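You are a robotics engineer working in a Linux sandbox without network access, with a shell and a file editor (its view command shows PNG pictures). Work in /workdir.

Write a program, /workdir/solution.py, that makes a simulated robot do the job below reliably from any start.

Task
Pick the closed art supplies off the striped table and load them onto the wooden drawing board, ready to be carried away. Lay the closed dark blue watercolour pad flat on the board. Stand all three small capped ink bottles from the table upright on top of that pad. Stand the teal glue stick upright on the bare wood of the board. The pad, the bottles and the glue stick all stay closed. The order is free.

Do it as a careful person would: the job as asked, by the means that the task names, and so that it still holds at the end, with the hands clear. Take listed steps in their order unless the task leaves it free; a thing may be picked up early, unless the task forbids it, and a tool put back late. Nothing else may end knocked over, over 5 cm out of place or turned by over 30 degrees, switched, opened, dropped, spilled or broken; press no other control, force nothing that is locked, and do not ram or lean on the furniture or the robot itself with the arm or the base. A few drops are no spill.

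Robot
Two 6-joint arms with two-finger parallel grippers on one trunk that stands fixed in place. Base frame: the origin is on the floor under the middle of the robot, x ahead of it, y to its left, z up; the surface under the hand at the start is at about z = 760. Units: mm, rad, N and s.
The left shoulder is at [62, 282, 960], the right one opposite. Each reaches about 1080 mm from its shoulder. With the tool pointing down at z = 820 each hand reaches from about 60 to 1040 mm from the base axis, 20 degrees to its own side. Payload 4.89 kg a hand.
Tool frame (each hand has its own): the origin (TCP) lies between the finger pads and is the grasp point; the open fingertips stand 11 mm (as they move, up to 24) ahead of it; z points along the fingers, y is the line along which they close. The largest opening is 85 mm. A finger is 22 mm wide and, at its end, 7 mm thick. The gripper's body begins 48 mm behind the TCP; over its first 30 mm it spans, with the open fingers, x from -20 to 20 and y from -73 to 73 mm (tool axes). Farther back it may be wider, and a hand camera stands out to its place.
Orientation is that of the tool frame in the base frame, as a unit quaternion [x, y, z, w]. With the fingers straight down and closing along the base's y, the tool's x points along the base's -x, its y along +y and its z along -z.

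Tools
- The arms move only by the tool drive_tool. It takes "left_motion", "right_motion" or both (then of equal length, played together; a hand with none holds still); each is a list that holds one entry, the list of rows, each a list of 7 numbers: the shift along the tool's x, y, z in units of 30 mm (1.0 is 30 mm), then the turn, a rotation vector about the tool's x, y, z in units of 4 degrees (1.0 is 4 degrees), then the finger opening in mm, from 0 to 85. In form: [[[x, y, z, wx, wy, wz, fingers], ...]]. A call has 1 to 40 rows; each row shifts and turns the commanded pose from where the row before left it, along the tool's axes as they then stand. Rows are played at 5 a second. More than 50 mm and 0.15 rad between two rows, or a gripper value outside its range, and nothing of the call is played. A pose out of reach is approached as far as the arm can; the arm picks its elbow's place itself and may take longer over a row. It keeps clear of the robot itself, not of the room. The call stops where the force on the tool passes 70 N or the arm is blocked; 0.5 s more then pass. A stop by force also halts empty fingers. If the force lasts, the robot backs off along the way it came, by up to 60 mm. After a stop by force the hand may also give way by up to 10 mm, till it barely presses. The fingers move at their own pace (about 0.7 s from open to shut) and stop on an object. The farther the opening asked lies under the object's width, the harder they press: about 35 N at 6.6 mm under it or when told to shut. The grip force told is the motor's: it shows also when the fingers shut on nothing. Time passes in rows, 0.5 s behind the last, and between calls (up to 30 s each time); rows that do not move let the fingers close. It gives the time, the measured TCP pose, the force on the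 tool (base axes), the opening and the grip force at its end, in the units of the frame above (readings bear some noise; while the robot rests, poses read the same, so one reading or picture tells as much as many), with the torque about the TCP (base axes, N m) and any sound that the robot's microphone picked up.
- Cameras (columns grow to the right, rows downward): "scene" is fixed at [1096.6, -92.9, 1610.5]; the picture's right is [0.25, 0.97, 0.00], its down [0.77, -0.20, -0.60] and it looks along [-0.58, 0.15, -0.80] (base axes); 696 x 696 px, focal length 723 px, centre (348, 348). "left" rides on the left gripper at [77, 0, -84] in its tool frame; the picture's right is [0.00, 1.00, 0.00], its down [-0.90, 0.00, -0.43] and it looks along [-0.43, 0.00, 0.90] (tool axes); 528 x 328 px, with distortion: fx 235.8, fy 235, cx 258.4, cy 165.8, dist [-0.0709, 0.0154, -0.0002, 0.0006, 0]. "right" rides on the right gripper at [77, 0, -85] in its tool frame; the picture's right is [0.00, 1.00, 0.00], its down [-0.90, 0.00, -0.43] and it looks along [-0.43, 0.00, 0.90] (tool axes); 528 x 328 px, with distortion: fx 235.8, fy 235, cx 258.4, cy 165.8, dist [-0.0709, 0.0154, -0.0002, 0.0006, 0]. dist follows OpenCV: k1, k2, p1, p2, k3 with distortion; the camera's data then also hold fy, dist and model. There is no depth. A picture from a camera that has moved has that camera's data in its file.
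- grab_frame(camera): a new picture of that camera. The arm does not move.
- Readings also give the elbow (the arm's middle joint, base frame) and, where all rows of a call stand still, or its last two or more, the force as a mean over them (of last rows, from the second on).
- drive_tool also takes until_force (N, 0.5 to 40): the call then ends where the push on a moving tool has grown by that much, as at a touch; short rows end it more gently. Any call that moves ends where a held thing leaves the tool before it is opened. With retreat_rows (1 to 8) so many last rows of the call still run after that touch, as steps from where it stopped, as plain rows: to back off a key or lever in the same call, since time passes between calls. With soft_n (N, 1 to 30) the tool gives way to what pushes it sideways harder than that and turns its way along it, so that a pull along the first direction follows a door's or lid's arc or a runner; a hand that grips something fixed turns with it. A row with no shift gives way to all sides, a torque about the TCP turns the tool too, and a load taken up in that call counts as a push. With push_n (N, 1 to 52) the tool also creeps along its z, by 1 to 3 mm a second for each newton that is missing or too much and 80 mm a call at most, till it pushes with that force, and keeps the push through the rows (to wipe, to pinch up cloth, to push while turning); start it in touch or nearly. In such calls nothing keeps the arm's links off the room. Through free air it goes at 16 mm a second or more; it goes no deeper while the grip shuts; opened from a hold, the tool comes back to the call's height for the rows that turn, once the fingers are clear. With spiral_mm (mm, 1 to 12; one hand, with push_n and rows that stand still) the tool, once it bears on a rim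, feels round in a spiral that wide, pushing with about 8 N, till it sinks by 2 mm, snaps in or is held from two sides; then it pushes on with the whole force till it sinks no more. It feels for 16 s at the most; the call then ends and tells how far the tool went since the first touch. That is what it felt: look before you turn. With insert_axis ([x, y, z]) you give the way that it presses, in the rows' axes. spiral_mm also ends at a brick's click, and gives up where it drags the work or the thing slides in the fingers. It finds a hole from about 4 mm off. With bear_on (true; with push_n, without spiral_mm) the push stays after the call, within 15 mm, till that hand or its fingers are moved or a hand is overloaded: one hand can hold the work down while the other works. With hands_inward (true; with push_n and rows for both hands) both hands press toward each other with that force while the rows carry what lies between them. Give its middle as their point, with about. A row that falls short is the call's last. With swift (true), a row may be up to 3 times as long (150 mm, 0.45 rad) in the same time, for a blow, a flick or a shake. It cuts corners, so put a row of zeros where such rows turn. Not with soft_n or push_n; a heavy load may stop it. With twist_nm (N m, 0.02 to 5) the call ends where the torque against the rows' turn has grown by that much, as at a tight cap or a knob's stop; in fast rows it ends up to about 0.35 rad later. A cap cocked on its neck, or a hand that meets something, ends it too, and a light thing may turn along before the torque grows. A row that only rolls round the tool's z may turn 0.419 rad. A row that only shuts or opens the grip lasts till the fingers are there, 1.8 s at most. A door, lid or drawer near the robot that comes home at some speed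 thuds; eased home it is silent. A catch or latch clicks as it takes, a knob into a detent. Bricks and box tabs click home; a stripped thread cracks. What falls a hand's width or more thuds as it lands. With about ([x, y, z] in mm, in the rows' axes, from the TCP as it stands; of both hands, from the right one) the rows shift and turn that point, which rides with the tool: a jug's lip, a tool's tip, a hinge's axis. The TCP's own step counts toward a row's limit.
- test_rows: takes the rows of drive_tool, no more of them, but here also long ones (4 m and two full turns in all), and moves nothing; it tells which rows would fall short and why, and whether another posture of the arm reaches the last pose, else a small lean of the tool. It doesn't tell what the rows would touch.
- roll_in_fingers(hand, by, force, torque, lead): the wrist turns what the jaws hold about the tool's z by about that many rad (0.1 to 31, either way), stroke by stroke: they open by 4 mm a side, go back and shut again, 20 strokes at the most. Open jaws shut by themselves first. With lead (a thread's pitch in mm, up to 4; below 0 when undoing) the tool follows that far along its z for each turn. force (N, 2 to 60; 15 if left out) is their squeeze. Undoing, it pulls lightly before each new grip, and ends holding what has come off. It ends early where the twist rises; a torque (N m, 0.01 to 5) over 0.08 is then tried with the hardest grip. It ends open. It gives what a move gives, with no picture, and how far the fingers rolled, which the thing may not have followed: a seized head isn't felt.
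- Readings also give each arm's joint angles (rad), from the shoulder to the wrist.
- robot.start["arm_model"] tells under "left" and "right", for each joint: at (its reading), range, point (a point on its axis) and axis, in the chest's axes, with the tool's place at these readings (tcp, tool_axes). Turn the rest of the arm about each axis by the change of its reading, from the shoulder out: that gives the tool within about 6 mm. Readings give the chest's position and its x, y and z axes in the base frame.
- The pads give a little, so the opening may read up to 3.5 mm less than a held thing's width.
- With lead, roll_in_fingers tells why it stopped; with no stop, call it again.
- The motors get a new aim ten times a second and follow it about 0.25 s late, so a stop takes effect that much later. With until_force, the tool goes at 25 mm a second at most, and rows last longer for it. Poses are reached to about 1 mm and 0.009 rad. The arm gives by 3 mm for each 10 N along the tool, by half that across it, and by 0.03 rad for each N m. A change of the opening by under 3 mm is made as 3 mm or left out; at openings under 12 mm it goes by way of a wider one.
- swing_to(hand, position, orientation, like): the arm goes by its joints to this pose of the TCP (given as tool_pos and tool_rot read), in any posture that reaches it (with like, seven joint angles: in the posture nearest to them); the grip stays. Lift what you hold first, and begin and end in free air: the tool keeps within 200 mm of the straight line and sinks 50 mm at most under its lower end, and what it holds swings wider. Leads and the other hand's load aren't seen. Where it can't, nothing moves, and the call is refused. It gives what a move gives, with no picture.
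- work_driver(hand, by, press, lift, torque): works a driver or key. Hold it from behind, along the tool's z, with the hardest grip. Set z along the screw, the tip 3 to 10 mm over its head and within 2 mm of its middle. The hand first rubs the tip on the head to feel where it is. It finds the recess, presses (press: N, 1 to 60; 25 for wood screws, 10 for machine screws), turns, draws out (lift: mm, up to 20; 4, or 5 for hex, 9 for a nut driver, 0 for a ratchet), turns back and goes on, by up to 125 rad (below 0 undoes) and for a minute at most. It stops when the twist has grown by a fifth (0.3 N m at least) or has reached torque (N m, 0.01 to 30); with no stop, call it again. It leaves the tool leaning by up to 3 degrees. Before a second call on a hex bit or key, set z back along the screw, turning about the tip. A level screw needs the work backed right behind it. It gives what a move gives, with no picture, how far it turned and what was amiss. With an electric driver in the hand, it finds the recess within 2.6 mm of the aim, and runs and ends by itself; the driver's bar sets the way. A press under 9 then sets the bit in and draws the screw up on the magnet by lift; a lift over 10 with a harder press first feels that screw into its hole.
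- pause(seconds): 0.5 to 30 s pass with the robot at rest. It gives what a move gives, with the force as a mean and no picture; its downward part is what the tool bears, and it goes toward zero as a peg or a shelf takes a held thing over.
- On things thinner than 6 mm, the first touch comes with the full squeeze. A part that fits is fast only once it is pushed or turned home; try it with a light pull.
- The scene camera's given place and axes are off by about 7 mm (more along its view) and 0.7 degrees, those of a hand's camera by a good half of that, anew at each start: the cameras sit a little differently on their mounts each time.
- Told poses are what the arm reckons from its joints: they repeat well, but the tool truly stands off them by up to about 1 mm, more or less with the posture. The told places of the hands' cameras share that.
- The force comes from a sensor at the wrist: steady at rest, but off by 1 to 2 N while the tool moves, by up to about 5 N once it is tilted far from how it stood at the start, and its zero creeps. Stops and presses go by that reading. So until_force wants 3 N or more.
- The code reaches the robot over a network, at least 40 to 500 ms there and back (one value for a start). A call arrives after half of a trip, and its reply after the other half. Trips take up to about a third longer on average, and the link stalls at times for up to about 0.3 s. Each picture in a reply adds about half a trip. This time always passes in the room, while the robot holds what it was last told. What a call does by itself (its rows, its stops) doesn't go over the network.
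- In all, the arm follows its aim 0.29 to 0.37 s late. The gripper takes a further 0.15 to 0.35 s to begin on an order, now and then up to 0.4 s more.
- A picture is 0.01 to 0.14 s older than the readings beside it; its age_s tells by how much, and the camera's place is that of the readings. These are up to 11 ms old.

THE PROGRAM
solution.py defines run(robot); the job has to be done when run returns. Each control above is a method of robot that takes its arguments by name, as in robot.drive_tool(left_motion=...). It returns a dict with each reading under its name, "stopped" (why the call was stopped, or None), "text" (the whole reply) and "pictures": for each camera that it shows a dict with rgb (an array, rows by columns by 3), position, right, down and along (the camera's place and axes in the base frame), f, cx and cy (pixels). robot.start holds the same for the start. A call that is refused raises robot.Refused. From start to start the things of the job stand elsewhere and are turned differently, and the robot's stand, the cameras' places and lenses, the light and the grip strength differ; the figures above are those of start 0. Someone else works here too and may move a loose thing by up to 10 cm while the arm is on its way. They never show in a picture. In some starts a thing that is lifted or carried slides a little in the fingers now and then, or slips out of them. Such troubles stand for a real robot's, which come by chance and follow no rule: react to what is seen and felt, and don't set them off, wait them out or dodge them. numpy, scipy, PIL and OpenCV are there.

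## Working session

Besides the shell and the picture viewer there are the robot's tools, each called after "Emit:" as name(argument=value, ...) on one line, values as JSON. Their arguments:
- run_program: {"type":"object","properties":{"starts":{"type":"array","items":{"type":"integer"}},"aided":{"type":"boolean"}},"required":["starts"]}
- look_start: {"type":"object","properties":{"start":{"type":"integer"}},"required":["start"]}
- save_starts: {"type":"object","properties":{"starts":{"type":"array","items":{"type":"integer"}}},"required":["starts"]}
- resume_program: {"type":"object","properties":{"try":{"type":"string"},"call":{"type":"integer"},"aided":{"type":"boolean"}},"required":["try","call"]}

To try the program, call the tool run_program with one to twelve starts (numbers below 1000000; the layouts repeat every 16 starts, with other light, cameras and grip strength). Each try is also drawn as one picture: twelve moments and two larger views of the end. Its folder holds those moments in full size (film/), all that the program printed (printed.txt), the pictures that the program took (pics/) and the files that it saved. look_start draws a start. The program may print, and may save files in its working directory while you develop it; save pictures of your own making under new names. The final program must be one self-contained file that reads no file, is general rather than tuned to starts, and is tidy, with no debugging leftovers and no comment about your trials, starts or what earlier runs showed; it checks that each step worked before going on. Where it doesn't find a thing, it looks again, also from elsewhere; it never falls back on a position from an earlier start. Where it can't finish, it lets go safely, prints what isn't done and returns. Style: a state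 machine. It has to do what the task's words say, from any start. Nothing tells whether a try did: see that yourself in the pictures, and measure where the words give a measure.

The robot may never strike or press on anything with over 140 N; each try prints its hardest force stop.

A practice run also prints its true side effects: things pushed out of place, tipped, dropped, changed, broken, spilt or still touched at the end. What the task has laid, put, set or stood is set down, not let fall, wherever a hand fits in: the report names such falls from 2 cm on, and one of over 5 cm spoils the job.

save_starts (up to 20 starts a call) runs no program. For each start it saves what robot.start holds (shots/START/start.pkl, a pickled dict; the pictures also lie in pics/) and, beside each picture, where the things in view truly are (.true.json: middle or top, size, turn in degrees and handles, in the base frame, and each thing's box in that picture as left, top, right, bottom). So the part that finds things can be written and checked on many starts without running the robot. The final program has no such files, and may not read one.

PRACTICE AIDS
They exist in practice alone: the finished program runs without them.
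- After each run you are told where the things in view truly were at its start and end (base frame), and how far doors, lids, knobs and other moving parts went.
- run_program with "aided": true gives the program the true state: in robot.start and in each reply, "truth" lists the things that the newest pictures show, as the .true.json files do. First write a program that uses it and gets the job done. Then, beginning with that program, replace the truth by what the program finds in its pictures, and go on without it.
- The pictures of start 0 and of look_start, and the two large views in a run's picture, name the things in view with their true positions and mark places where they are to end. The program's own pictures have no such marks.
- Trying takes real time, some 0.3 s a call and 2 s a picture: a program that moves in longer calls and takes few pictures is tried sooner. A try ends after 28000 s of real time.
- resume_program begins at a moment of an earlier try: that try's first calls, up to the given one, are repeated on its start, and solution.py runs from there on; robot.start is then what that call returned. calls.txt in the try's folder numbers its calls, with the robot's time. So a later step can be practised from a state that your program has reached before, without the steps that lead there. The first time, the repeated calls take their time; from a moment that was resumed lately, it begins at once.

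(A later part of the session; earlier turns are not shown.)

```bash
cd /workdir/dev; cat p_plan.py
```

```text
# ---------------------------------------------------------------- planning: the pad

TRAVEL_Z = TABLE_Z + 200
MIN_ROOM = 6.0
PAD_ROOM = 10.0
PAD_LEAN = 5 * DEG
BACK_OF_TABLE = 900.0
HANDY_PLACE = (640.0, 0.0)


@dataclass
class PadHold:
    """The pad pressed between both hands at its short ends, the left hand on the `axis` side.

    `slant` is how much higher than the middle of the pad's underside the left hand is, and the right one lower.
    """
    centre: np.ndarray
    axis: float
    jaws: float
    slant: float = 0.0

    @property
    def pad(self):
        return Slab(self.centre, self.axis, PAD_SIZE)

    def hands(self, gap, lift=0.0):
        """The poses with the fingertips `gap` off the ends and just above the pad's underside."""
        tip, c, s = tip_reach(self.jaws), np.cos(PAD_LEAN), np.sin(PAD_LEAN)
        out = (PAD_SIZE[0] / 2 + gap + 11 * c + tip * s) * unit(self.axis) + self.slant * UP
        middle = self.centre + UP * (lift + 1.5 + tip * c + 11 * s)
        return {"left": Pose(middle + out, self.axis, PAD_LEAN),
                "right": Pose(middle - out, self.axis + np.pi, PAD_LEAN)}

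    def clearance(self, gap, lift, things):
        poses = self.hands(gap, lift)
        room = min(pose_clearance(hand, poses[hand], self.jaws, things) for hand in HANDS)
        if room > -np.inf and gap_between(*(arm_balls(hand, poses[hand]) for hand in HANDS)) < 25:
            return -np.inf
        return room

    def pad_clearance(self, things):
        return min([-self.pad.inset(thing.balls()[:, :3]).max() - thing.kind.radius for thing in things], default=np.inf)


@dataclass
class PadMove:
    """The hands go down `gap` off the pad at `start`, carry it along `way` and lay it at `end`."""
    start: PadHold
    gap: float
    way: list
    end: PadHold


def axis_choices(yaw):
    """The ways along a pad that put the left hand at one end and the right hand at the other."""
    axes = [yaw % np.pi + k * np.pi for k in (-1, 0, 1)]
    return sorted((a for a in axes if -25 * DEG < a < 185 * DEG), key=lambda a: abs(a - 75 * DEG))


def resting_hold(pad, board, axis, jaws, gap):
    """The hold in which each hand's fingertips stay just above what is under them, table or board."""
    floors = []
    for hand in HANDS:
        tips = [Slab(pad.centre, axis, PAD_SIZE).point(SIDE[hand] * (PAD_SIZE[0] / 2 + out), side * (jaws / 2 + 7))
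                for out in (0, gap + 22) for side in (-1, 1)]
        floors.append(board.top if board.inset(tips).max() > -3 else TABLE_Z)
    return PadHold(flat(pad.centre, np.mean(floors)), axis, jaws, (floors[0] - floors[1]) / 2)


def plan_pad_grip(pad, board, things):
    """How to hold the pad and the gap to go down at; low on its ends where the board leaves room for that."""
    grips = [(resting_hold(pad, board, axis, jaws, gap), gap)
             for gap in (14, 9) for jaws in (72, 55) for axis in axis_choices(pad.yaw)]
    for hold, gap in sorted(grips, key=lambda grip: grip[0].centre[2]):
        if hold.pad_clearance(things) > PAD_ROOM and all(hold.clearance(out, lift, things) > PAD_ROOM
                                                         for out in (0, gap) for lift in (0, 20, 50, 120)):
            return hold, gap
    return None


def pad_places(board, jaws, things):
    """Where the pad may go, best first: square on the board, well inside it, where both arms reach easily."""
    places = []
    for turn, (length, width) in ((0, PAD_SIZE[:2]), (np.pi / 2, PAD_SIZE[1::-1])):
        room_along, room_across = (BOARD_SIZE[0] - length) / 2 - 28, (BOARD_SIZE[1] - width) / 2 - 28
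        for axis, along, across in product(axis_choices(board.yaw + turn), np.linspace(-room_along, room_along, 5),
                                           np.linspace(-room_across, room_across, 3)):
            hold = PadHold(board.point(along, across), axis, jaws)
            places.append((0.7 * hold.centre[1] + abs(hold.centre[0] - min(board.centre[0], 620))
                           + 120 * abs(axis - 90 * DEG) + 0.9 * abs(across) + 0.8 * (room_along - abs(along)), hold))
    return (hold for _, hold in sorted(places, key=lambda place: place[0])
            if hold.pad_clearance(things) > 25 and all(hold.clearance(12, lift, things) > 12 for lift in (0, 40, 110)))


def plan_pad_carry(start, end, things):
    """A low, level way for the pad that starts and ends gently, as a list of holds."""
    count = int(max(apart(start.centre, end.centre) / 10, abs(end.axis - start.axis) / 0.05, 4))
    shares = np.cumsum(np.minimum(np.minimum(np.arange(count + 3), np.arange(count + 3, 0, -1)), 3))
    least = min(14, start.clearance(0, 0, things) - 1, start.pad_clearance(things) - 1)
    for height, bow in product((24, 45), (0, -50, 50, -100, 100)):
        way = [replace(start, axis=start.axis + s * (end.axis - start.axis),
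                       centre=flat(start.centre + s * (end.centre - start.centre) + bow * np.sin(np.pi * s) * unit(0),
                                   TABLE_Z + height)) for s in shares / shares[-1]]
        if all(hold.centre[0] > min(start.centre[0], end.centre[0]) - 30
               and min(hold.pad_clearance(things), hold.clearance(0, 0, things)) > least for hold in way[2::2]):
            return way
    return None


def plan_pad_move(pad, board, things):
    grip = plan_pad_grip(pad, board, things)
    for end in islice(pad_places(board, grip[0].jaws, things), 6) if grip else ():
        way = plan_pad_carry(grip[0], end, things)
        if way:
            return PadMove(*grip, way, replace(end, slant=grip[0].slant))
    return None


# ---------------------------------------------------------------- planning: bottles and glue stick

@dataclass
class Transfer:
    """One hand takes a round thing at `grip`, carries it along `way` and stands it up at `release`."""
    hand: str
    thing: Round
    grip: Pose
    release: Pose
    way: list = None

    def held(self, pose):
        """The thing as it is held when the hand is in this pose."""
        turn = pose.axes @ self.grip.axes.T
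        return Round(self.thing.kind, pose.pos + turn @ (self.thing.foot - self.grip.pos), turn @ self.thing.axis)


def jaws_for(kind):
    return 2 * kind.radius + 30


def approach(pose, back=75):
    """The pose from which the fingers slide in around a thing."""
    return pose.shifted(back * (UP - pose.axes[:, 2]) / np.linalg.norm(UP - pose.axes[:, 2]))


def headings(hand, point):
    return bearing(hand, point) + np.arange(30, 331, 15) * DEG


def grip_poses(hand, thing, lean):
    """Grips with this lean: from any side if the thing stands, else across it and leaning toward its cap."""
    point, plane = thing.foot + thing.axis * thing.kind.grip_height, bearing(hand, thing.foot)
    if thing.upright:
        return [Pose(point, heading, lean) for heading in headings(hand, point)]
    tips_under = tip_reach(2 * thing.kind.radius) * np.cos(lean) + 11 * abs(np.sin(lean)) + 2
    poses = [Pose(point, plane + (thing.yaw + turn - plane) % (2 * np.pi), lean * np.cos(turn)) for turn in (0, np.pi)]
    return [pose.shifted(-pose.axes[:, 2] * max(0, tips_under - thing.kind.radius) / np.cos(lean)) for pose in poses]


def release_poses(hand, thing, grip, spot, stand):
    """The poses in which the thing, gripped like this, stands on the spot, or lies there with its cap to the robot."""
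    centre, axis = grip.axes.T @ (thing.centre - grip.pos), grip.axes.T @ thing.axis
    lean, height = (np.arctan2(-axis[0], -axis[2]), thing.kind.height / 2) if stand else (grip.lean, thing.kind.radius)
    poses = [Pose(spot + height * UP, heading, lean) for heading in headings(hand, spot)]
    return [pose.shifted(-pose.axes @ centre) for pose in poses if stand or pose.axes[0] @ axis < -0.6]


def pose_cost(hand, pose, opening, things, floor):
    """Low for a pose that is roomy all the way down and easy for the arm; infinite where it won't do."""
    bulky = hand_balls(pose, opening)[-7:]
    room = 30.0 if np.min(bulky[:, 2] - bulky[:, 3]) > floor + 16 else 0.0
    for stage in (pose, approach(pose, 25), approach(pose), approach(pose).at_height(TRAVEL_Z)):
        room = min(room, pose_clearance(hand, stage, opening, things))
        if room < MIN_ROOM:
            return np.inf
    return (400 / room + 6 * abs(pose.heading - bearing(hand, pose.pos) - np.pi) + 40 * abs(pose.lean)
            + apart(pose.pos, shoulder(hand)) / 100)


def ranked_grips(thing, leans, things, misses):
    """The best grip for each hand and lean as (cost, hand, pose), leaving out those that missed before."""
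    grips = []
    for hand, lean in product(HANDS, np.array(leans) * DEG):
        poses = [pose for pose in grip_poses(hand, thing, lean)
                 if not any(apart(pose.pos, miss.pos) < 12 and abs(wrap(pose.heading - miss.heading, np.pi)) < 0.5
                            and abs(pose.lean - miss.lean) < 0.3 for miss in misses)]
        costs = [(pose_cost(hand, pose, jaws_for(thing.kind), things, thing.floor), hand, pose) for pose in poses]
        grips += sorted(costs, key=lambda grip: grip[0])[:1 if thing.upright else 2]
    return sorted((grip for grip in grips if grip[0] < np.inf), key=lambda grip: grip[0])


def plan_carry(transfer, scene):
    """The lowest way, straight or bent, on which the held thing and the arm keep clear of everything."""
    thing, things = transfer.thing, scene.obstacles(but=transfer.thing)
    goal = transfer.held(transfer.release)
    sideways = unit(np.arctan2(*(goal.foot - thing.foot)[1::-1]) + np.pi / 2)
    least = min(13, clearance(thing.balls(), things), clearance(goal.balls(), things)) - 1

    def is_clear(pose):
        held = transfer.held(pose).balls()
        return (pose.pos[0] > min(transfer.grip.pos[0], transfer.release.pos[0]) - 25
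                and clearance(held, things) > least and held[:, 2].min() - held[0, 3] > scene.floor_at(pose.pos)
                and pose_clearance(transfer.hand, pose, 2 * thing.kind.radius, things) > MIN_ROOM)

    for z, share, bow in product(TABLE_Z + np.array([36, 50, 80, 100, 140]), (0.5, 0.2, 0.8), (0, 50, -50, 100, -100, 160, -160)):
        first, last = transfer.grip.shifted(UP * (z - thing.floor)), transfer.release.shifted(UP * (z - goal.floor))
        way = [first, first.toward(last, share).shifted(bow * sideways), last]
        if all(map(is_clear, polyline(way, 12))):
            return way
    return None


def plan_transfer(thing, spots, scene, misses, stand=True):
    """A way to stand the thing on one of the spots, the earlier the better, or else to lay it there.

    The glassware at the back of the table hardly shows in pictures, so there the hand keeps to the near side.
    """
    things, opening = scene.obstacles(but=thing), jaws_for(thing.kind)
    leans = (0, 15, 25, 35, 45) if thing.upright else (35, 44, 52) if stand else (0, 20, -20, -35)
    behind = Slab(flat(thing.centre + 88 * unit(0), TABLE_Z), 0.0, (100, 300, 115))
    for extra in ([behind], []) if thing.centre[0] > BACK_OF_TABLE else ([],):
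        grips = ranked_grips(thing, leans, things + extra, misses)
        for spot, (_, hand, grip) in product(spots, grips[:12]):
            cost, release = min(((pose_cost(hand, pose, opening - 8, things, spot[2]), pose)
                                 for pose in release_poses(hand, thing, grip, spot, stand)), key=lambda option: option[0])
            transfer = Transfer(hand, thing, grip, release)
            transfer.way = cost < np.inf and plan_carry(transfer, scene)
            if transfer.way:
                return transfer
    return None


def free_spots(spots, thing, scene, room):
    others = scene.obstacles(but=thing)
    return [spot for spot in spots if all(other.distance(spot + 20 * UP) > thing.kind.radius + room for other in others)]


def goal_spots(thing, scene):
    """Where a thing may end. The pad is filled in a zigzag from its far end, which keeps the way to it open."""
    pad, board = scene.pad, scene.board
    if thing.kind is BOTTLE:
        spots = [pad.point(along, across) for along in (-52, 0, 52) for across in (-26, 26)]
        return sorted(free_spots(spots, thing, scene, 18) or free_spots(spots, thing, scene, 7),
                      key=lambda spot: -apart(spot, thing.foot))
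    spots = [board.point(along, across) for along in np.linspace(-140, 140, 9) for across in np.linspace(-95, 95, 7)]
    spots = [spot for spot in free_spots(spots, thing, scene, 30) if pad.inset(spot) < -45]
    return sorted(spots, key=lambda spot: apart(spot, thing.foot) / 2 - min(-pad.inset(spot), 90)
                  - min(board.inset(spot), 65))[:8:2]


def parking_spots(thing, scene, near):
    """Bare places on the table close to a point, out of the pad's way while that is still to be carried."""
    lane = [] if scene.pad_is_laid() else np.linspace(scene.pad.centre, scene.board.centre, 12)
    spots = [spot for spot in scene.bare_table
             if all(apart(spot, point) > 210 for point in lane) and all(slab.inset(spot) < -50 for slab in scene.slabs())]
    return sorted(free_spots(spots, thing, scene, 60), key=lambda spot: apart(spot, near))[:12:3]


def blockers(scene):
    """The supplies that may be in the pad's way, the likeliest first."""
    lane = np.linspace(scene.pad.centre, scene.board.centre, 12)
    close = [thing for thing in scene.supplies if min(apart(thing.centre, point) for point in lane) < 205]
    return sorted(close, key=lambda thing: (not plan_pad_move(scene.pad, scene.board, scene.obstacles(but=thing)),
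                                            apart(thing.centre, scene.pad.centre)))


def next_moves(scene, misses):
    """Plans for what is best done next, in order of preference; None for each that can't be planned."""
    if not scene.pad_is_laid():
        yield plan_pad_move(scene.pad, scene.board, scene.obstacles())
        for thing in blockers(scene):
            yield plan_transfer(thing, parking_spots(thing, scene, thing.centre), scene, misses)
        return
    waiting = sorted((thing for thing in scene.supplies if not scene.is_placed(thing)),
                     key=lambda thing: (thing.upright, thing.kind is GLUE, apart(thing.centre, scene.pad.centre)))
    for thing in waiting:
        spots = goal_spots(thing, scene) if thing.upright else parking_spots(thing, scene, thing.centre)
        yield plan_transfer(thing, spots, scene, misses)
    for thing in waiting:
        yield plan_transfer(thing, parking_spots(thing, scene, HANDY_PLACE), scene, misses, stand=thing.upright)
```

```bash
cd /workdir/dev; cat p_see.py
```

```text
# ---------------------------------------------------------------- seeing

TABLE_AREA = (250.0, 1250.0, -760.0, 800.0)
SURE_FIT, LEAST_FIT, CLOSE_FIT = 0.55, 0.43, 0.35


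def station(left, right):
    """Viewing poses for both hands, each given as x, y, z and the heading in degrees."""
    return {hand: Pose(np.array(pose[:3], float), pose[3] * DEG) for hand, pose in zip(HANDS, (left, right))}


STATIONS = (station((680, 230, 1100, 180), (680, -190, 1100, 180)),
            station((830, 330, 1060, 180), (780, -70, 1060, 180)),
            station((480, 370, 1100, 180), (480, -200, 1100, 180)))
SIDE_STATIONS = (station((700, 480, 1080, 90), (660, -130, 1080, 100)),
                 station((680, 130, 1080, 260), (660, -400, 1080, 270)))


def ramp(value, zero, one):
    return np.clip((value - zero) / (one - zero), 0, 1)


def tones(rgb):
    """Each pixel's warmth (red over blue), greenness and brightness."""
    smooth = cv2.GaussianBlur(np.asarray(rgb, np.float32), (0, 0), 0.8) + 4
    red, green, blue = np.moveaxis(np.log(smooth), 2, 0)
    return red - blue, green - (red + blue) / 2, smooth.mean(axis=2)


def wood_brightness(warm, light):
    wooden = (warm > 0.42) & (warm < 1.1)
    return float(np.percentile(light[wooden] if wooden.mean() > 0.03 else light, 75))


def white_balance(rgb):
    """A camera's colour cast and the brightness of pale wood, from a wide view of the table and the paper on it."""
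    warm, green, light = tones(rgb)
    cast = np.percentile(warm, 75) - 0.68
    wood = wood_brightness(warm - cast, light)
    paper = (np.abs(warm - cast) < 0.2) & (light > 1.25 * wood) & (np.max(rgb, axis=2) < 250)
    if paper.mean() > 0.005:
        return np.median(warm[paper]), np.median(green[paper]), wood
    return cast, np.percentile(green, 85) - 0.11, wood


def colour_maps(rgb, balance):
    """How much each pixel looks like each material, from 0 to 1."""
    warm, green, light = tones(rgb)
    warm, green = warm - balance[0], green - balance[1]
    light = light / np.clip(wood_brightness(warm, light), 0.85 * balance[2], 1.15 * balance[2])
    cold, grey = ramp(warm, -0.12, -0.34) * ramp(light, 1.35, 1.1), ramp(np.abs(green), 0.14, 0.08)
    wood = ramp(warm, 0.3, 0.38) * ramp(green, -0.16, -0.11) * ramp(light, 0.3, 0.44)
    blue = cold * ramp(green, 0.18, 0.1)
    black = grey * ramp(np.abs(warm - 0.07), 0.42, 0.25) * ramp(light, 0.72, 0.56)
    white = grey * ramp(np.abs(warm - 0.08), 0.28, 0.18) * ramp(light, 0.45, 0.6)
    maps = {"blue": blue,
            "black": black,
            "red": cv2.erode(ramp(cv2.GaussianBlur(green, (0, 0), 1.0), -0.06, -0.1) * (warm > 0.4), np.ones((7, 7))),
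            "teal": cold * ramp(green, 0.12, 0.2),
            "green": ramp(green, 0.14, 0.22) * ramp(light, 0.55, 0.42) * ramp(warm, -0.24, -0.08),
            "white": white,
            "shaded white": white * ramp(light, 1.5, 1.3),
            "object": (1 - wood - blue) * ramp(light, 1.4, 1.2),
            "board": wood * ramp(light, 0.72, 0.88) * (1 - 0.5 * ramp(warm, 0.5, 0.6)) + 0.5 * (blue + black),
            "table": cv2.erode(ramp(cv2.GaussianBlur(warm, (0, 0), 1.5), 0.5, 0.56), np.ones((5, 5))),
            "stripe": cv2.GaussianBlur(ramp(green, 0.0, 0.1), (0, 0), 2)}
    return {name: layer.astype(np.float32) for name, layer in maps.items()}


class View:
    """A hand camera's picture as colour maps, and which pixels the robot's own hand leaves free."""

    def __init__(self, hand, picture, balance, mount, own_balls):
        self.hand = hand
        self.told = np.array([picture[key] for key in ("position", "right", "down", "along")], float)
        self.remount(mount)
        self.focal = np.array([picture["f"], picture.get("fy", picture["f"])])
        self.middle = np.array([picture["cx"], picture["cy"]])
        self.distortion = picture.get("dist", (0,) * 5)
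        self.maps = colour_maps(picture["rgb"], balance)
        self.free = np.ones_like(self.maps["blue"])
        self.free[-22:] = 0
        for ball in own_balls:
            ray = ball[:3] - self.position
            if ray @ self.axes[2] > ball[3] + 15:
                self.hide(circle(ball[:3], ray / np.linalg.norm(ray), ball[3] + 5))

    def remount(self, mount):
        """Corrects the camera's told place by a shift and a turn in its own axes."""
        self.position = self.told[0] + mount[:3] @ self.told[1:]
        self.axes = Rotation.from_rotvec(mount[3:]).as_matrix() @ self.told[1:]

    def project(self, points):
        local = (points - self.position) @ self.axes.T
        slope = local[..., :2] / np.maximum(local[..., 2:], 1.0)
        r2 = np.minimum(np.sum(slope ** 2, axis=-1, keepdims=True), 2.5)
        k1, k2, _, _, k3 = self.distortion
        pixels = self.middle + self.focal * slope * (1 + r2 * (k1 + r2 * (k2 + r2 * k3)))
        return np.clip(pixels, -1000, 1500).astype(np.float32)

    def hide(self, points):
        cv2.fillConvexPoly(self.free, cv2.convexHull(self.project(points)).round().astype(np.int32), 0)

    def leave_out(self, things):
        for thing in things:
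            self.hide(np.vstack(thing.rims(3)))

    def nearness(self, points):
        return (400 / np.linalg.norm(points - self.position, axis=-1)) ** 3

    def sample(self, colour, points):
        """The colour at a grid of points, and how much each sample counts."""
        pixels = self.project(points)
        value, free = (cv2.remap(layer, pixels, None, cv2.INTER_LINEAR) for layer in (self.maps[colour], self.free))
        return value, free * self.nearness(points)

    def match(self, thing):
        """How well a round thing's outline fits the colours, at most 1, and the share of it that is in sight."""
        parts = thing.kind.parts
        outlines = self.project(np.vstack([thing.rims(-1), thing.rims(5)]))
        low = np.maximum(np.min(outlines, axis=(0, 1)), 0).astype(int)
        high = np.minimum(np.max(outlines, axis=(0, 1)) + 2, self.free.shape[::-1]).astype(int)
        if np.any(high - low < 4):
            return 0.0, 0.0
        window = np.s_[low[1]:high[1], low[0]:high[0]]
        hulls = [cv2.convexHull(outline - low.astype(np.float32)) for outline in outlines]
        shapes = [cv2.fillConvexPoly(np.zeros(high[::-1] - low[::-1], np.uint8), (hull * 16).astype(np.int32), 255,
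                                     cv2.LINE_AA, 4) / np.float32(255) for hull in hulls]
        layers = [self.maps["shaded white" if colour == "white" and thing.upright else colour][window]
                  for *_, colour in parts]
        free, covered, inside, seen = self.free[window], 0, [], []
        nearest_first = range(len(parts))[::-1 if (self.position - thing.centre) @ thing.axis > 0 else 1]
        for k in nearest_first:
            shown = shapes[k] * (1 - covered) * free
            covered = np.maximum(covered, shapes[k])
            inside.append(np.sum(shown * layers[k]))
            seen.append(np.sum(shown))
        halo = [shapes[len(parts) + k] * (1 - covered) * free for k in range(len(parts))]
        around = np.sum(np.multiply(halo, layers))
        whole = cv2.contourArea(cv2.convexHull(np.vstack(hulls[:len(parts)])))
        return sum(inside) / (sum(seen) + 1) - around / (np.sum(halo) + 1), min(1.0, sum(seen) / whole)


def climb(score, start, steps, halvings=3):
    """A pattern search for the numbers that give the highest score."""
    best, value = np.array(start, float), score(start)
    for moves in (np.diag(steps) / 2 ** k for k in range(halvings + 1)):
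        for _ in range(12):
            before = value
            for move in (*moves, *-moves):
                trial = score(best + move)
                if trial > value:
                    best, value = best + move, trial
            if value == before:
                break
    return best, value


def blend(views, colour, points):
    """The views' mean colour at a grid of points, and where any of them sees it."""
    samples = [view.sample(colour, points) for view in views]
    weight = sum(w for _, w in samples)
    return (sum(v * w for v, w in samples) / (weight + 1e-6)).astype(np.float32), weight > 0.02


def table_grid(z, step):
    x, y = np.meshgrid(np.arange(*TABLE_AREA[:2], step), np.arange(*TABLE_AREA[2:], step), indexing="ij")
    return np.stack([x, y, np.full_like(x, z)], axis=-1)


def fit_mounts(views):
    """How each camera truly sits on its hand: the way in which all views agree on the table's stripes."""
    spread = np.tile([4.0] * 3 + [0.007] * 3, 2)
    grid = table_grid(TABLE_Z, 7.0)
    trust = np.array([np.prod(view.sample("table", grid), axis=0) > 0.1 for view in views])
    edgy = np.abs(blend(views, "stripe", grid)[0] - 0.5) < 0.4
    chosen = edgy & (trust.sum(axis=0) > 1)
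    points, trust = grid[chosen][None], trust[:, chosen]

    def mounts(numbers):
        return dict(zip(HANDS, (numbers * spread).reshape(2, 6)))

    def mismatch(numbers):
        for view in views:
            view.remount(mounts(numbers)[view.hand])
        values = np.vstack([view.sample("stripe", points)[0] for view in views])
        return np.append((values - (values * trust).sum(axis=0) / trust.sum(axis=0))[trust], 0.1 * numbers)

    def slopes(numbers):
        return np.column_stack([(mismatch(numbers + d) - mismatch(numbers - d)) / 0.3 for d in 0.15 * np.eye(12)])

    if not chosen.any():
        return mounts(np.zeros(12))
    return mounts(least_squares(mismatch, np.zeros(12), slopes, bounds=(-4, 4), loss="soft_l1", f_scale=0.1, max_nfev=10).x)


def fit_slab(views, colour, slab):
    """The nearby place where the slab's top covers most of its colour, and the share of the top that shows it."""
    along, across = (np.linspace(-size / 2 + 1, size / 2 - 1, 60) for size in slab.size[:2])

    def placed(numbers):
        return Slab(flat(numbers, slab.centre[2]), numbers[2], slab.size)

    def evidence(numbers):
        value, seen = blend(views, colour, placed(numbers).point(along[:, None, None], across[None, :, None]))
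        return (2 * value - 1) * seen, seen

    best, _ = climb(lambda n: evidence(n)[0].sum(), [*slab.centre[:2], slab.yaw], [4, 4, 6 / slab.size[0]])
    signs, seen = evidence(best)
    return placed(best), (1 + signs.sum() / max(seen.sum(), 150)) / 2


def find_slab(views, colour, size, floor):
    """The best place on the whole table for a slab of this colour and size."""
    step = 6.0
    grid = table_grid(floor + size[2], step)
    value, seen = blend(views, colour, grid)
    evidence = np.where(seen, 2 * value - 1, -0.05).astype(np.float32)
    offsets = step * np.stack([*np.mgrid[-40:41, -40:41], np.zeros((81, 81))], axis=-1)
    best = -np.inf, None
    for yaw in np.arange(0, 180, 4) * DEG:
        stamp = ramp(Slab(np.zeros(3), yaw, size).inset(offsets), -step / 2, step / 2).astype(np.float32)
        cover = cv2.filter2D(evidence, -1, stamp, borderType=cv2.BORDER_CONSTANT)
        if cover.max() > best[0]:
            best = cover.max(), Slab(flat(grid.reshape(-1, 3)[cover.argmax()], floor), yaw, size)
    return fit_slab(views, colour, best[1])


def round_score(views, thing):
    fits = np.array([view.match(thing) for view in views]).reshape(-1, 2)
    weights = fits[:, 1] * [view.nearness(thing.centre) for view in views]
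    return fits[:, 0] @ weights / (weights.sum() + 0.1)


def lying(kind, middle, yaw):
    return Round(kind, middle + UP * kind.radius - unit(yaw) * kind.height / 2, unit(yaw))


def fit_round(views, thing, floor):
    """The nearby place, standing or lying as the thing does, where it fits the views best, and how well."""
    def placed(numbers):
        middle = flat(numbers, floor)
        return Round(thing.kind, middle) if thing.upright else lying(thing.kind, middle, numbers[2])

    views = [view for view in views if view.match(thing)[1] > 0.25]
    start = [*thing.centre[:2]] + [thing.yaw] * (not thing.upright)
    best, value = climb(lambda numbers: round_score(views, placed(numbers)), start, [4, 4, 0.2][:len(start)], 2)
    return placed(best), value


def colour_peaks(views, colour, z, radius, count, backdrop=()):
    """The places at a height where discs of this colour stand out most, unless the backdrop views show them too."""
    step = 4.0
    grid = table_grid(z, step)
    value = blend(views, colour, grid)[0]
    if backdrop:
        value = np.maximum(value - cv2.dilate(blend(backdrop, colour, grid)[0], np.ones((3, 3))), 0)
    value = cv2.GaussianBlur(value, (0, 0), 0.6 * radius / step)
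    value -= 0.7 * cv2.GaussianBlur(value, (0, 0), 2.5 * radius / step)
    peaks = (value == cv2.dilate(value, np.ones((7, 7)))) & (value > 0.15)
    return grid[peaks][np.argsort(-value[peaks])[:count]]


def colour_patches(views, colour, z, width):
    """The places at a height around which a square of this width is all of one colour."""
    grid = table_grid(z, 10.0)
    return grid[cv2.erode(blend(views, colour, grid)[0], np.ones((width // 10,) * 2)) > 0.7]


def find_rounds(views, backdrop, kind, scene):
    """The things of a kind, best fit first. Lying ones are sought where too few are clearly standing."""
    _, _, cap_radius, cap_colour = kind.parts[-1]
    appliance = colour_patches(views, "red", TABLE_Z + 50, 10) if kind is BOTTLE else []

    def caps(height):
        peaks = colour_peaks(views, cap_colour, TABLE_Z + height, cap_radius, 4 + 2 * WANTED[kind], backdrop)
        return [peak for peak in peaks if all(apart(peak, point) > 90 for point in appliance)]

    fits = []
    for peak in caps(kind.height - 10):
        floor = scene.floor_at(peak)
        fits.append(fit_round(views, Round(kind, flat(peak, floor)), floor))
    if len(distinct(fits, SURE_FIT)) < WANTED[kind]:
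        for peak in caps(kind.radius + 6):
            floor = scene.floor_at(peak)
            guesses = [lying(kind, flat(peak, floor) - 0.25 * kind.height * unit(yaw), yaw)
                       for yaw in np.arange(0, 360, 20) * DEG]
            fits.append(fit_round(views, max(guesses, key=lambda guess: round_score(views, guess)), floor))
    return distinct(fits, LEAST_FIT)[:WANTED[kind]]


def distinct(fits, least):
    things = []
    for thing, score in sorted(fits, key=lambda fit: -fit[1]):
        if score > least and all(apart(thing.centre, other.centre) > 37 for other in things):
            things.append(thing)
    return things


def read_scene(views, backdrop):
    board, board_fit = find_slab(views, "board", BOARD_SIZE, TABLE_Z)
    pad, pad_fit = find_slab(views, "blue", PAD_SIZE, TABLE_Z)
    if board.inset(pad.centre) > 0:
        pad, pad_fit = fit_slab(views, "blue", replace(pad, centre=flat(pad.centre, board.top)))
    scene = Scene(board if board_fit > 0.68 else None, pad if pad_fit > 0.4 else None)
    scene.supplies = [thing for kind in WANTED for thing in find_rounds(views, backdrop, kind, scene)]
    scene.jars = [Round(JAR, flat(peak, TABLE_Z)) for peak in colour_peaks(views, "green", TABLE_Z + 30, 45, 2)]
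    scene.bare_table = list(colour_patches(views, "table", TABLE_Z, 70)[::5])
    return scene


class Eyes:
    """Takes the hand cameras' pictures, corrected for each camera's colour cast and mounting."""

    def __init__(self, robot, arms):
        self.robot, self.arms = robot, arms
        self.balance = {}
        self.backdrop = []
        self.mount = dict.fromkeys(HANDS, np.zeros(6))

    def look(self, hand, without=()):
        picture = self.robot.grab_frame(camera=hand)["pictures"][hand]
        if hand not in self.balance:
            self.balance[hand] = white_balance(picture["rgb"])
        own_balls = hand_balls(self.arms.pose(hand), self.arms.width(hand))
        view = View(hand, picture, self.balance[hand], self.mount[hand], own_balls)
        view.leave_out(without)
        return view

    def look_from(self, stations):
        views = []
        for station in stations:
            self.arms.move_both(station, step=45)
            views += [self.look(hand) for hand in HANDS]
        return views

    def calibrate(self, views):
        self.mount = fit_mounts(views)
        for view in views:
            view.remount(self.mount[view.hand])

    def read(self, views):
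        """The scene in these views. The first ones that show every supply are kept, without those, as the backdrop."""
        scene = read_scene(views, self.backdrop[:len(views)])
        if scene.all_found() and not self.backdrop:
            self.backdrop = views
            for view in views:
                view.leave_out(scene.supplies)
        return scene
```

```bash
cd /workdir/dev; cat p_dbg.py; cat p_inj.py; cat w0.py; cat w2.py; cat t_plan.py; ls /workdir/runs
```

```text
# ---- development logging (not part of the final program)
import pickle, functools, traceback
log = functools.partial(print, file=open("log.txt", "w"), flush=True)
np.set_printoptions(precision=1, suppress=True, linewidth=200)
_data, _now, _T = [], {"state": ""}, {}
_step, _look, _play, _fr, _fs, _distinct, _run, _read = Job.step, Eyes.look, Arms.play, fit_round, fit_slab, distinct, run, read_scene
def _short(t): return f"{t.kind.name[0]}{t.centre.round().astype(int).tolist()}{'' if t.upright else 'L%d' % (t.yaw / DEG)}"
def step(self, state):
    _now["state"] = state.name; _now["job"] = self
    new = _step(self, state)
    a = self.arms; p = self.plan
    if state is State.DECIDE and isinstance(p, PadMove) and new is State.REACH_PAD:
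        log("PLAN pad", p.start.centre, round(p.start.axis / DEG), "j", p.start.jaws, "g", p.gap, "slant", p.start.slant, "z", p.way[0].centre[2], "->", p.end.centre, round(p.end.axis / DEG))
    elif state is State.DECIDE and new is State.REACH:
        log("PLAN", p.hand, _short(p.thing), "h/l", round(p.grip.heading / DEG), round(p.grip.lean / DEG), "->", p.held(p.release).foot, round(p.release.heading / DEG), round(p.release.lean / DEG), "z", round(p.way[0].pos[2]))
    elif state in (State.GRIP_PAD, State.CARRY_PAD, State.LAY_PAD):
        log(" ", state.name, ">", new.name, "gap %.1f" % apart(a.pose("left").pos, a.pose("right").pos), a.force("left"), a.force("right"))
    elif state in (State.GRIP, State.CARRY, State.SET_DOWN, State.PUT_BACK):
        log(" ", state.name, ">", new.name, "w", a.width(p.hand), "gf", a.reading[p.hand + "_grip_force"], "dz %.1f" % (a.pose(p.hand).pos[2] - p.release.pos[2]) if state is State.SET_DOWN else "")
    elif state in (State.REACH, State.REACH_PAD) and new in (State.LEAVE, State.LEAVE_PAD):
        log("  ABORT", state.name)
    elif state in (State.SURVEY, State.CALIBRATE):
        s = self.scene
        log(state.name, "t=%d" % a.reading["time"], *[(q.centre.round().astype(int).tolist(), round(q.yaw / DEG)) if q else None for q in (s.pad, s.board)], *map(_short, s.supplies), *_now["sc"])
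        if state is State.CALIBRATE: log("  mounts", *[m * [1, 1, 1, 57, 57, 57] for m in self.eyes.mount.values()], [np.round(b, 2).tolist() for b in self.eyes.balance.values()])
    return new
class _Spy:
    def __init__(self, robot): self._r = robot
    def __getattr__(self, k): return getattr(self._r, k)
    def grab_frame(self, camera):
        r = self._r.grab_frame(camera=camera); _now["pic"] = r["pictures"][camera]
        for t in r.get("truth", ()): _T[t["name"]] = t
        return r
    def drive_tool(self, **k):
        r = self._r.drive_tool(**k)
        if r["stopped"] and _now["state"] != "SET_DOWN": log("    STOP", _now["state"], r["time"], r["stopped"][:150])
        for l in r["text"].split("\n"):
            if "sound" in l or "heard" in l: log("    SOUND", _now["state"], l[:150])
        return r
def look(self, hand, without=()):
    v = _look(self, hand, without)
    j = _now["job"]
    _data.append(dict(tag=_now["state"], cam=hand, pic=dict(_now["pic"]), known=dict(_T), mount=self.mount[hand], balance=self.balance[hand],
                      without=[(t.kind.name, t.foot.copy(), t.axis.copy()) for t in without],
                      reading={k: v for k, v in self.arms.reading.items() if k not in ("pictures", "truth", "text")}))
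    return v
def fit_round(views, thing, floor):
    r = _fr(views, thing, floor)
    if _now["state"] not in ("SURVEY", "CALIBRATE"): log("    round", _now["state"], "%.2f" % r[1], (r[0].centre - thing.centre)[:2])
    return r
def fit_slab(views, colour, slab):
    r = _fs(views, colour, slab)
    if _now["state"] not in ("SURVEY", "CALIBRATE"): log("    slab", _now["state"], colour, "%.2f" % r[1], (r[0].centre - slab.centre)[:2], "%.1f" % ((r[0].yaw - slab.yaw) / DEG))
    return r
def distinct(fits, least):
    if least == LEAST_FIT:
        o = []
        for t, s in sorted(fits, key=lambda f: -f[1]):
            if all(apart(t.centre, q.centre) > 37 for q, _ in o): o.append((t, s))
        if o: _now["sc"].append("[" + " ".join(f"{s:.2f}{'' if t.upright else 'L'}" for t, s in o[:WANTED[t.kind] + 1]) + "]")
    return _distinct(fits, least)
def read_scene(views, backdrop):
    _now["sc"] = []
    return _read(views, backdrop)
Job.step, Eyes.look = step, look
def run(robot):
    try:
        _run(_Spy(robot))
    except Exception:
        log(traceback.format_exc()); raise
    finally:
        pickle.dump(_data, open("data.pkl", "wb"))


# ---- development fault injection (not part of the final program)
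_carry, _carry_pad, _inj = Job.carry, Job.carry_pad, {"n": Counter()}
def _rng(job):
    if "rng" not in _inj: _inj["rng"] = np.random.default_rng(int(job.arms.robot.start["pictures"]["left"]["rgb"].sum()))
    return _inj["rng"]
def carry(self):
    p, a, r = self.plan, self.arms, _rng(self)
    kind = p.thing.kind
    _inj["n"][kind] += 1
    if _inj["n"][kind] not in ((1,) if kind is GLUE else (2,)) or not p.thing.upright: return _carry(self)
    a.move(p.hand, p.way[0], step=12)
    path = polyline(p.way, 25); k = int(r.integers(1, len(path)))
    lean = r.choice([-1, 1]) * (10 if kind is GLUE else 42) * DEG
    path = [replace(q, lean=q.lean + lean * min(1, (i + 1) / max(k - 1, 6))) for i, q in enumerate(path)]
    rows = a.rows(p.hand, path[:k + 3] + path[k + 2:k + 3] * 2)
    for row in rows[k:]: row[6] += 18
    a.reading = a.robot.drive_tool(**{p.hand + "_motion": [rows[:40]]}); a.settle_aim(p.hand)
    log("  INJECT drop", kind.name, "row", k, "of", len(path), a.pose(p.hand).pos)
    return State.LEAVE
def carry_pad(self):
    r = _rng(self); _inj["n"]["pad"] += 1
    if _inj["n"]["pad"] > 1: return _carry_pad(self)
    k = int(r.integers(len(self.plan.way) // 3, len(self.plan.way) - 4)); log("  INJECT pad", k, "of", len(self.plan.way))
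    class H:
        def __init__(s, h, g): s.h, s.g = h, g
        def hands(s, bite): return s.h.hands(bite + s.g)
        centre = property(lambda s: s.h.centre)
    self.plan.way = [H(h, 8 * (i >= k)) for i, h in enumerate(self.plan.way)]
    return _carry_pad(self)
Job.carry, Job.carry_pad = carry, carry_pad
for f in ('p_geom','p_see','p_plan'): exec(open(f'/workdir/dev/{f}.py').read())
from ds import *
import time
np.set_printoptions(precision=2,suppress=True,linewidth=170)
KINDS={k.name:k for k in (BOTTLE,GLUE,JAR)}
def pose_of(x):
    r=x['reading']; h=x['cam']
    class R: start=r
    return Arms(R).pose(h), r[h+'_grip_width']
def groups(d):
    """surveys as index lists"""
    out=[];cur=[]
    for i,x in enumerate(d):
        if x['tag'] in('SURVEY','CALIBRATE'):
            if cur and apart(x['reading']['left_tool_pos'],[680,230])<8 and x['cam']=='left': out.append(cur); cur=[]
            cur.append(i)
        elif cur: out.append(cur); cur=[]
    return out+[cur]*bool(cur)
def view(d,i):
    x=d[i]; p,w=pose_of(x); m=[y for y in d if y['cam']==x['cam']][-1]['mount']
    v=View(x['cam'],x['pic'],x['balance'],m,hand_balls(p,w))
    for n,f,a in x['without']: v.hide(np.vstack(Round(KINDS[n],f,a).rims(2)))
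    return v
def paint(V):
    m=V.maps; cols=dict(blue=(0,0,255),teal=(0,255,255),green=(0,255,0),black=(255,0,0),white=(255,255,255))
    im=sum(m[k][...,None]*np.array(c) for k,c in cols.items())
    return (np.clip(im,0,255)*(0.35+0.65*V.free[...,None])).astype(np.uint8)
def crop(im,c,r=45):
    c=np.round(c).astype(int); im=cv2.copyMakeBorder(im,r,r,r,r,0); c=np.clip(c,0,[527,327]); return im[c[1]:c[1]+2*r,c[0]:c[0]+2*r]
exec(open('w0.py').read())
import sys
_d=distinct
def distinct(fits,least):
    if least==LEAST_FIT:
        o=[]
        for t,s in sorted(fits,key=lambda f:-f[1]):
            if all(apart(t.centre,q.centre)>37 for q,_ in o): o.append((t,s))
        SC.append('['+' '.join(f"{s:.2f}{'' if t.upright else 'L%d'%(t.yaw/DEG)}"+(str(t.centre[:2].round().astype(int).tolist()) if not t.upright or s<.55 else '') for t,s in o[:5])+']')
    return _d(fits,least)
def replay(run,which=None):
    global SC
    d=load(run); E=Eyes(None,None)
    for k,g in enumerate(groups(d)):
        if which and k not in which: continue
        SC=[]; sc=E.read([view(d,i) for i in g]); print(run,k,len(g),*SC)
if __name__=='__main__':
    for a in sys.argv[1:]:
        r,*w=a.split(':'); replay(r,[int(x) for x in w])
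import sys,json,time
exec(open('/workdir/dev/p_geom.py').read()+open('/workdir/dev/p_see.py').read()+open('/workdir/dev/p_plan.py').read())
np.set_printoptions(precision=0,suppress=True)
def layout(s):
    T={}
    for c in ['scene','right','left']:
        for t in json.load(open(f'/workdir/shots/{s}/pics/000_{c}.true.json'))['things']: T[t['name']]=t
    off=np.array(T['blue ink bottle']['centre'])-[700,0,791]
    pad=Slab(flat(T['small watercolour block']['centre'],760),T['small watercolour block']['yaw']*DEG,PAD_SIZE)
    board=Slab(flat(T['drawing board']['centre'],760),T['drawing board']['yaw']*DEG,BOARD_SIZE)
    bs=[Round(BOTTLE,flat(T[c+' ink bottle']['centre'],760)) for c in('blue','red','green')]
    glue=Round(GLUE,flat(T['glue stick']['centre'],760))
    jars=[Round(JAR,off+[1045,11,760]),Round(JAR,off+[915,-380,760])]
    bare=[off+[x,y,760] for x in range(490,760,30) for y in range(-520,700,30)]+[off+[x,y,760] for x in range(760,940,30) for y in range(150,480,30)]
    return Scene(board,pad,bs+[glue],jars,bare),Round(Kind('j',((0,110,42,''),)),off+[1150,170,760])
def play(sc,glass,verbose=True):
    out=[]
    for n in range(12):
        if not sc.undone(): return True,out
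        t0=time.time(); p=next(filter(None,next_moves(sc,[])),None); dt=time.time()-t0
        if not p: return False,out+['STUCK']
        if isinstance(p,PadMove):
            out.append(f'pad ax{p.start.axis/DEG:.0f}>{p.end.axis/DEG:.0f} j{p.start.jaws} g{p.gap} f{p.start.centre[2]-760:.0f} z{p.way[0].centre[2]-760:.0f} {dt:.1f}s'); sc.pad=p.end.pad
        else:
            h=p.held(p.release)
            gl=min(pose_clearance(p.hand,q,jaws_for(h.kind),[glass]) for q in (p.grip,approach(p.grip,30),approach(p.grip)))
            z=p.way[0].pos[2]-p.grip.pos[2]+p.thing.floor-760; bow=apart(p.way[0].pos,p.way[1].pos)+apart(p.way[1].pos,p.way[2].pos)-apart(p.way[0].pos,p.way[2].pos)
            p.thing.foot,p.thing.axis=h.foot,h.axis
            out.append(f"{h.kind.name[0]}{'' if sc.is_placed(p.thing) else ' PARK' if h.upright else ' LAY'} {p.hand[0]} l{p.grip.lean/DEG:.0f} z{z:.0f}{'b' if bow>1 else ''}{f' glass{gl:.0f}' if gl<40 else ''} {dt:.1f}s")
    return False,out
if __name__=='__main__':
  for s in range(16):
    sc,g=layout(s); ok,o=play(sc,g); print(s,ok,' | '.join(o))
002_start0
003_start0
004_start1
004_start6
005_start10
006_start0
006_start10
007_start0
007_start10
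008_start9
009_start9
010_start10
010_start13
010_start22
010_start24
010_start3
010_start5
011_start100
011_start102
011_start103
011_start104
011_start105
011_start107
011_start108
011_start110
011_start111
011_start96
011_start97
011_start98
012_start112
012_start115
012_start117
012_start119
012_start120
012_start122
012_start125
012_start126
017_start320
017_start327
017_start330
018_start337
018_start338
018_start339
018_start340
018_start341
018_start342
018_start344
018_start345
018_start347
018_start348
018_start349
018_start350
019_start401
019_start402
019_start404
019_start406
019_start411
019_start413
```

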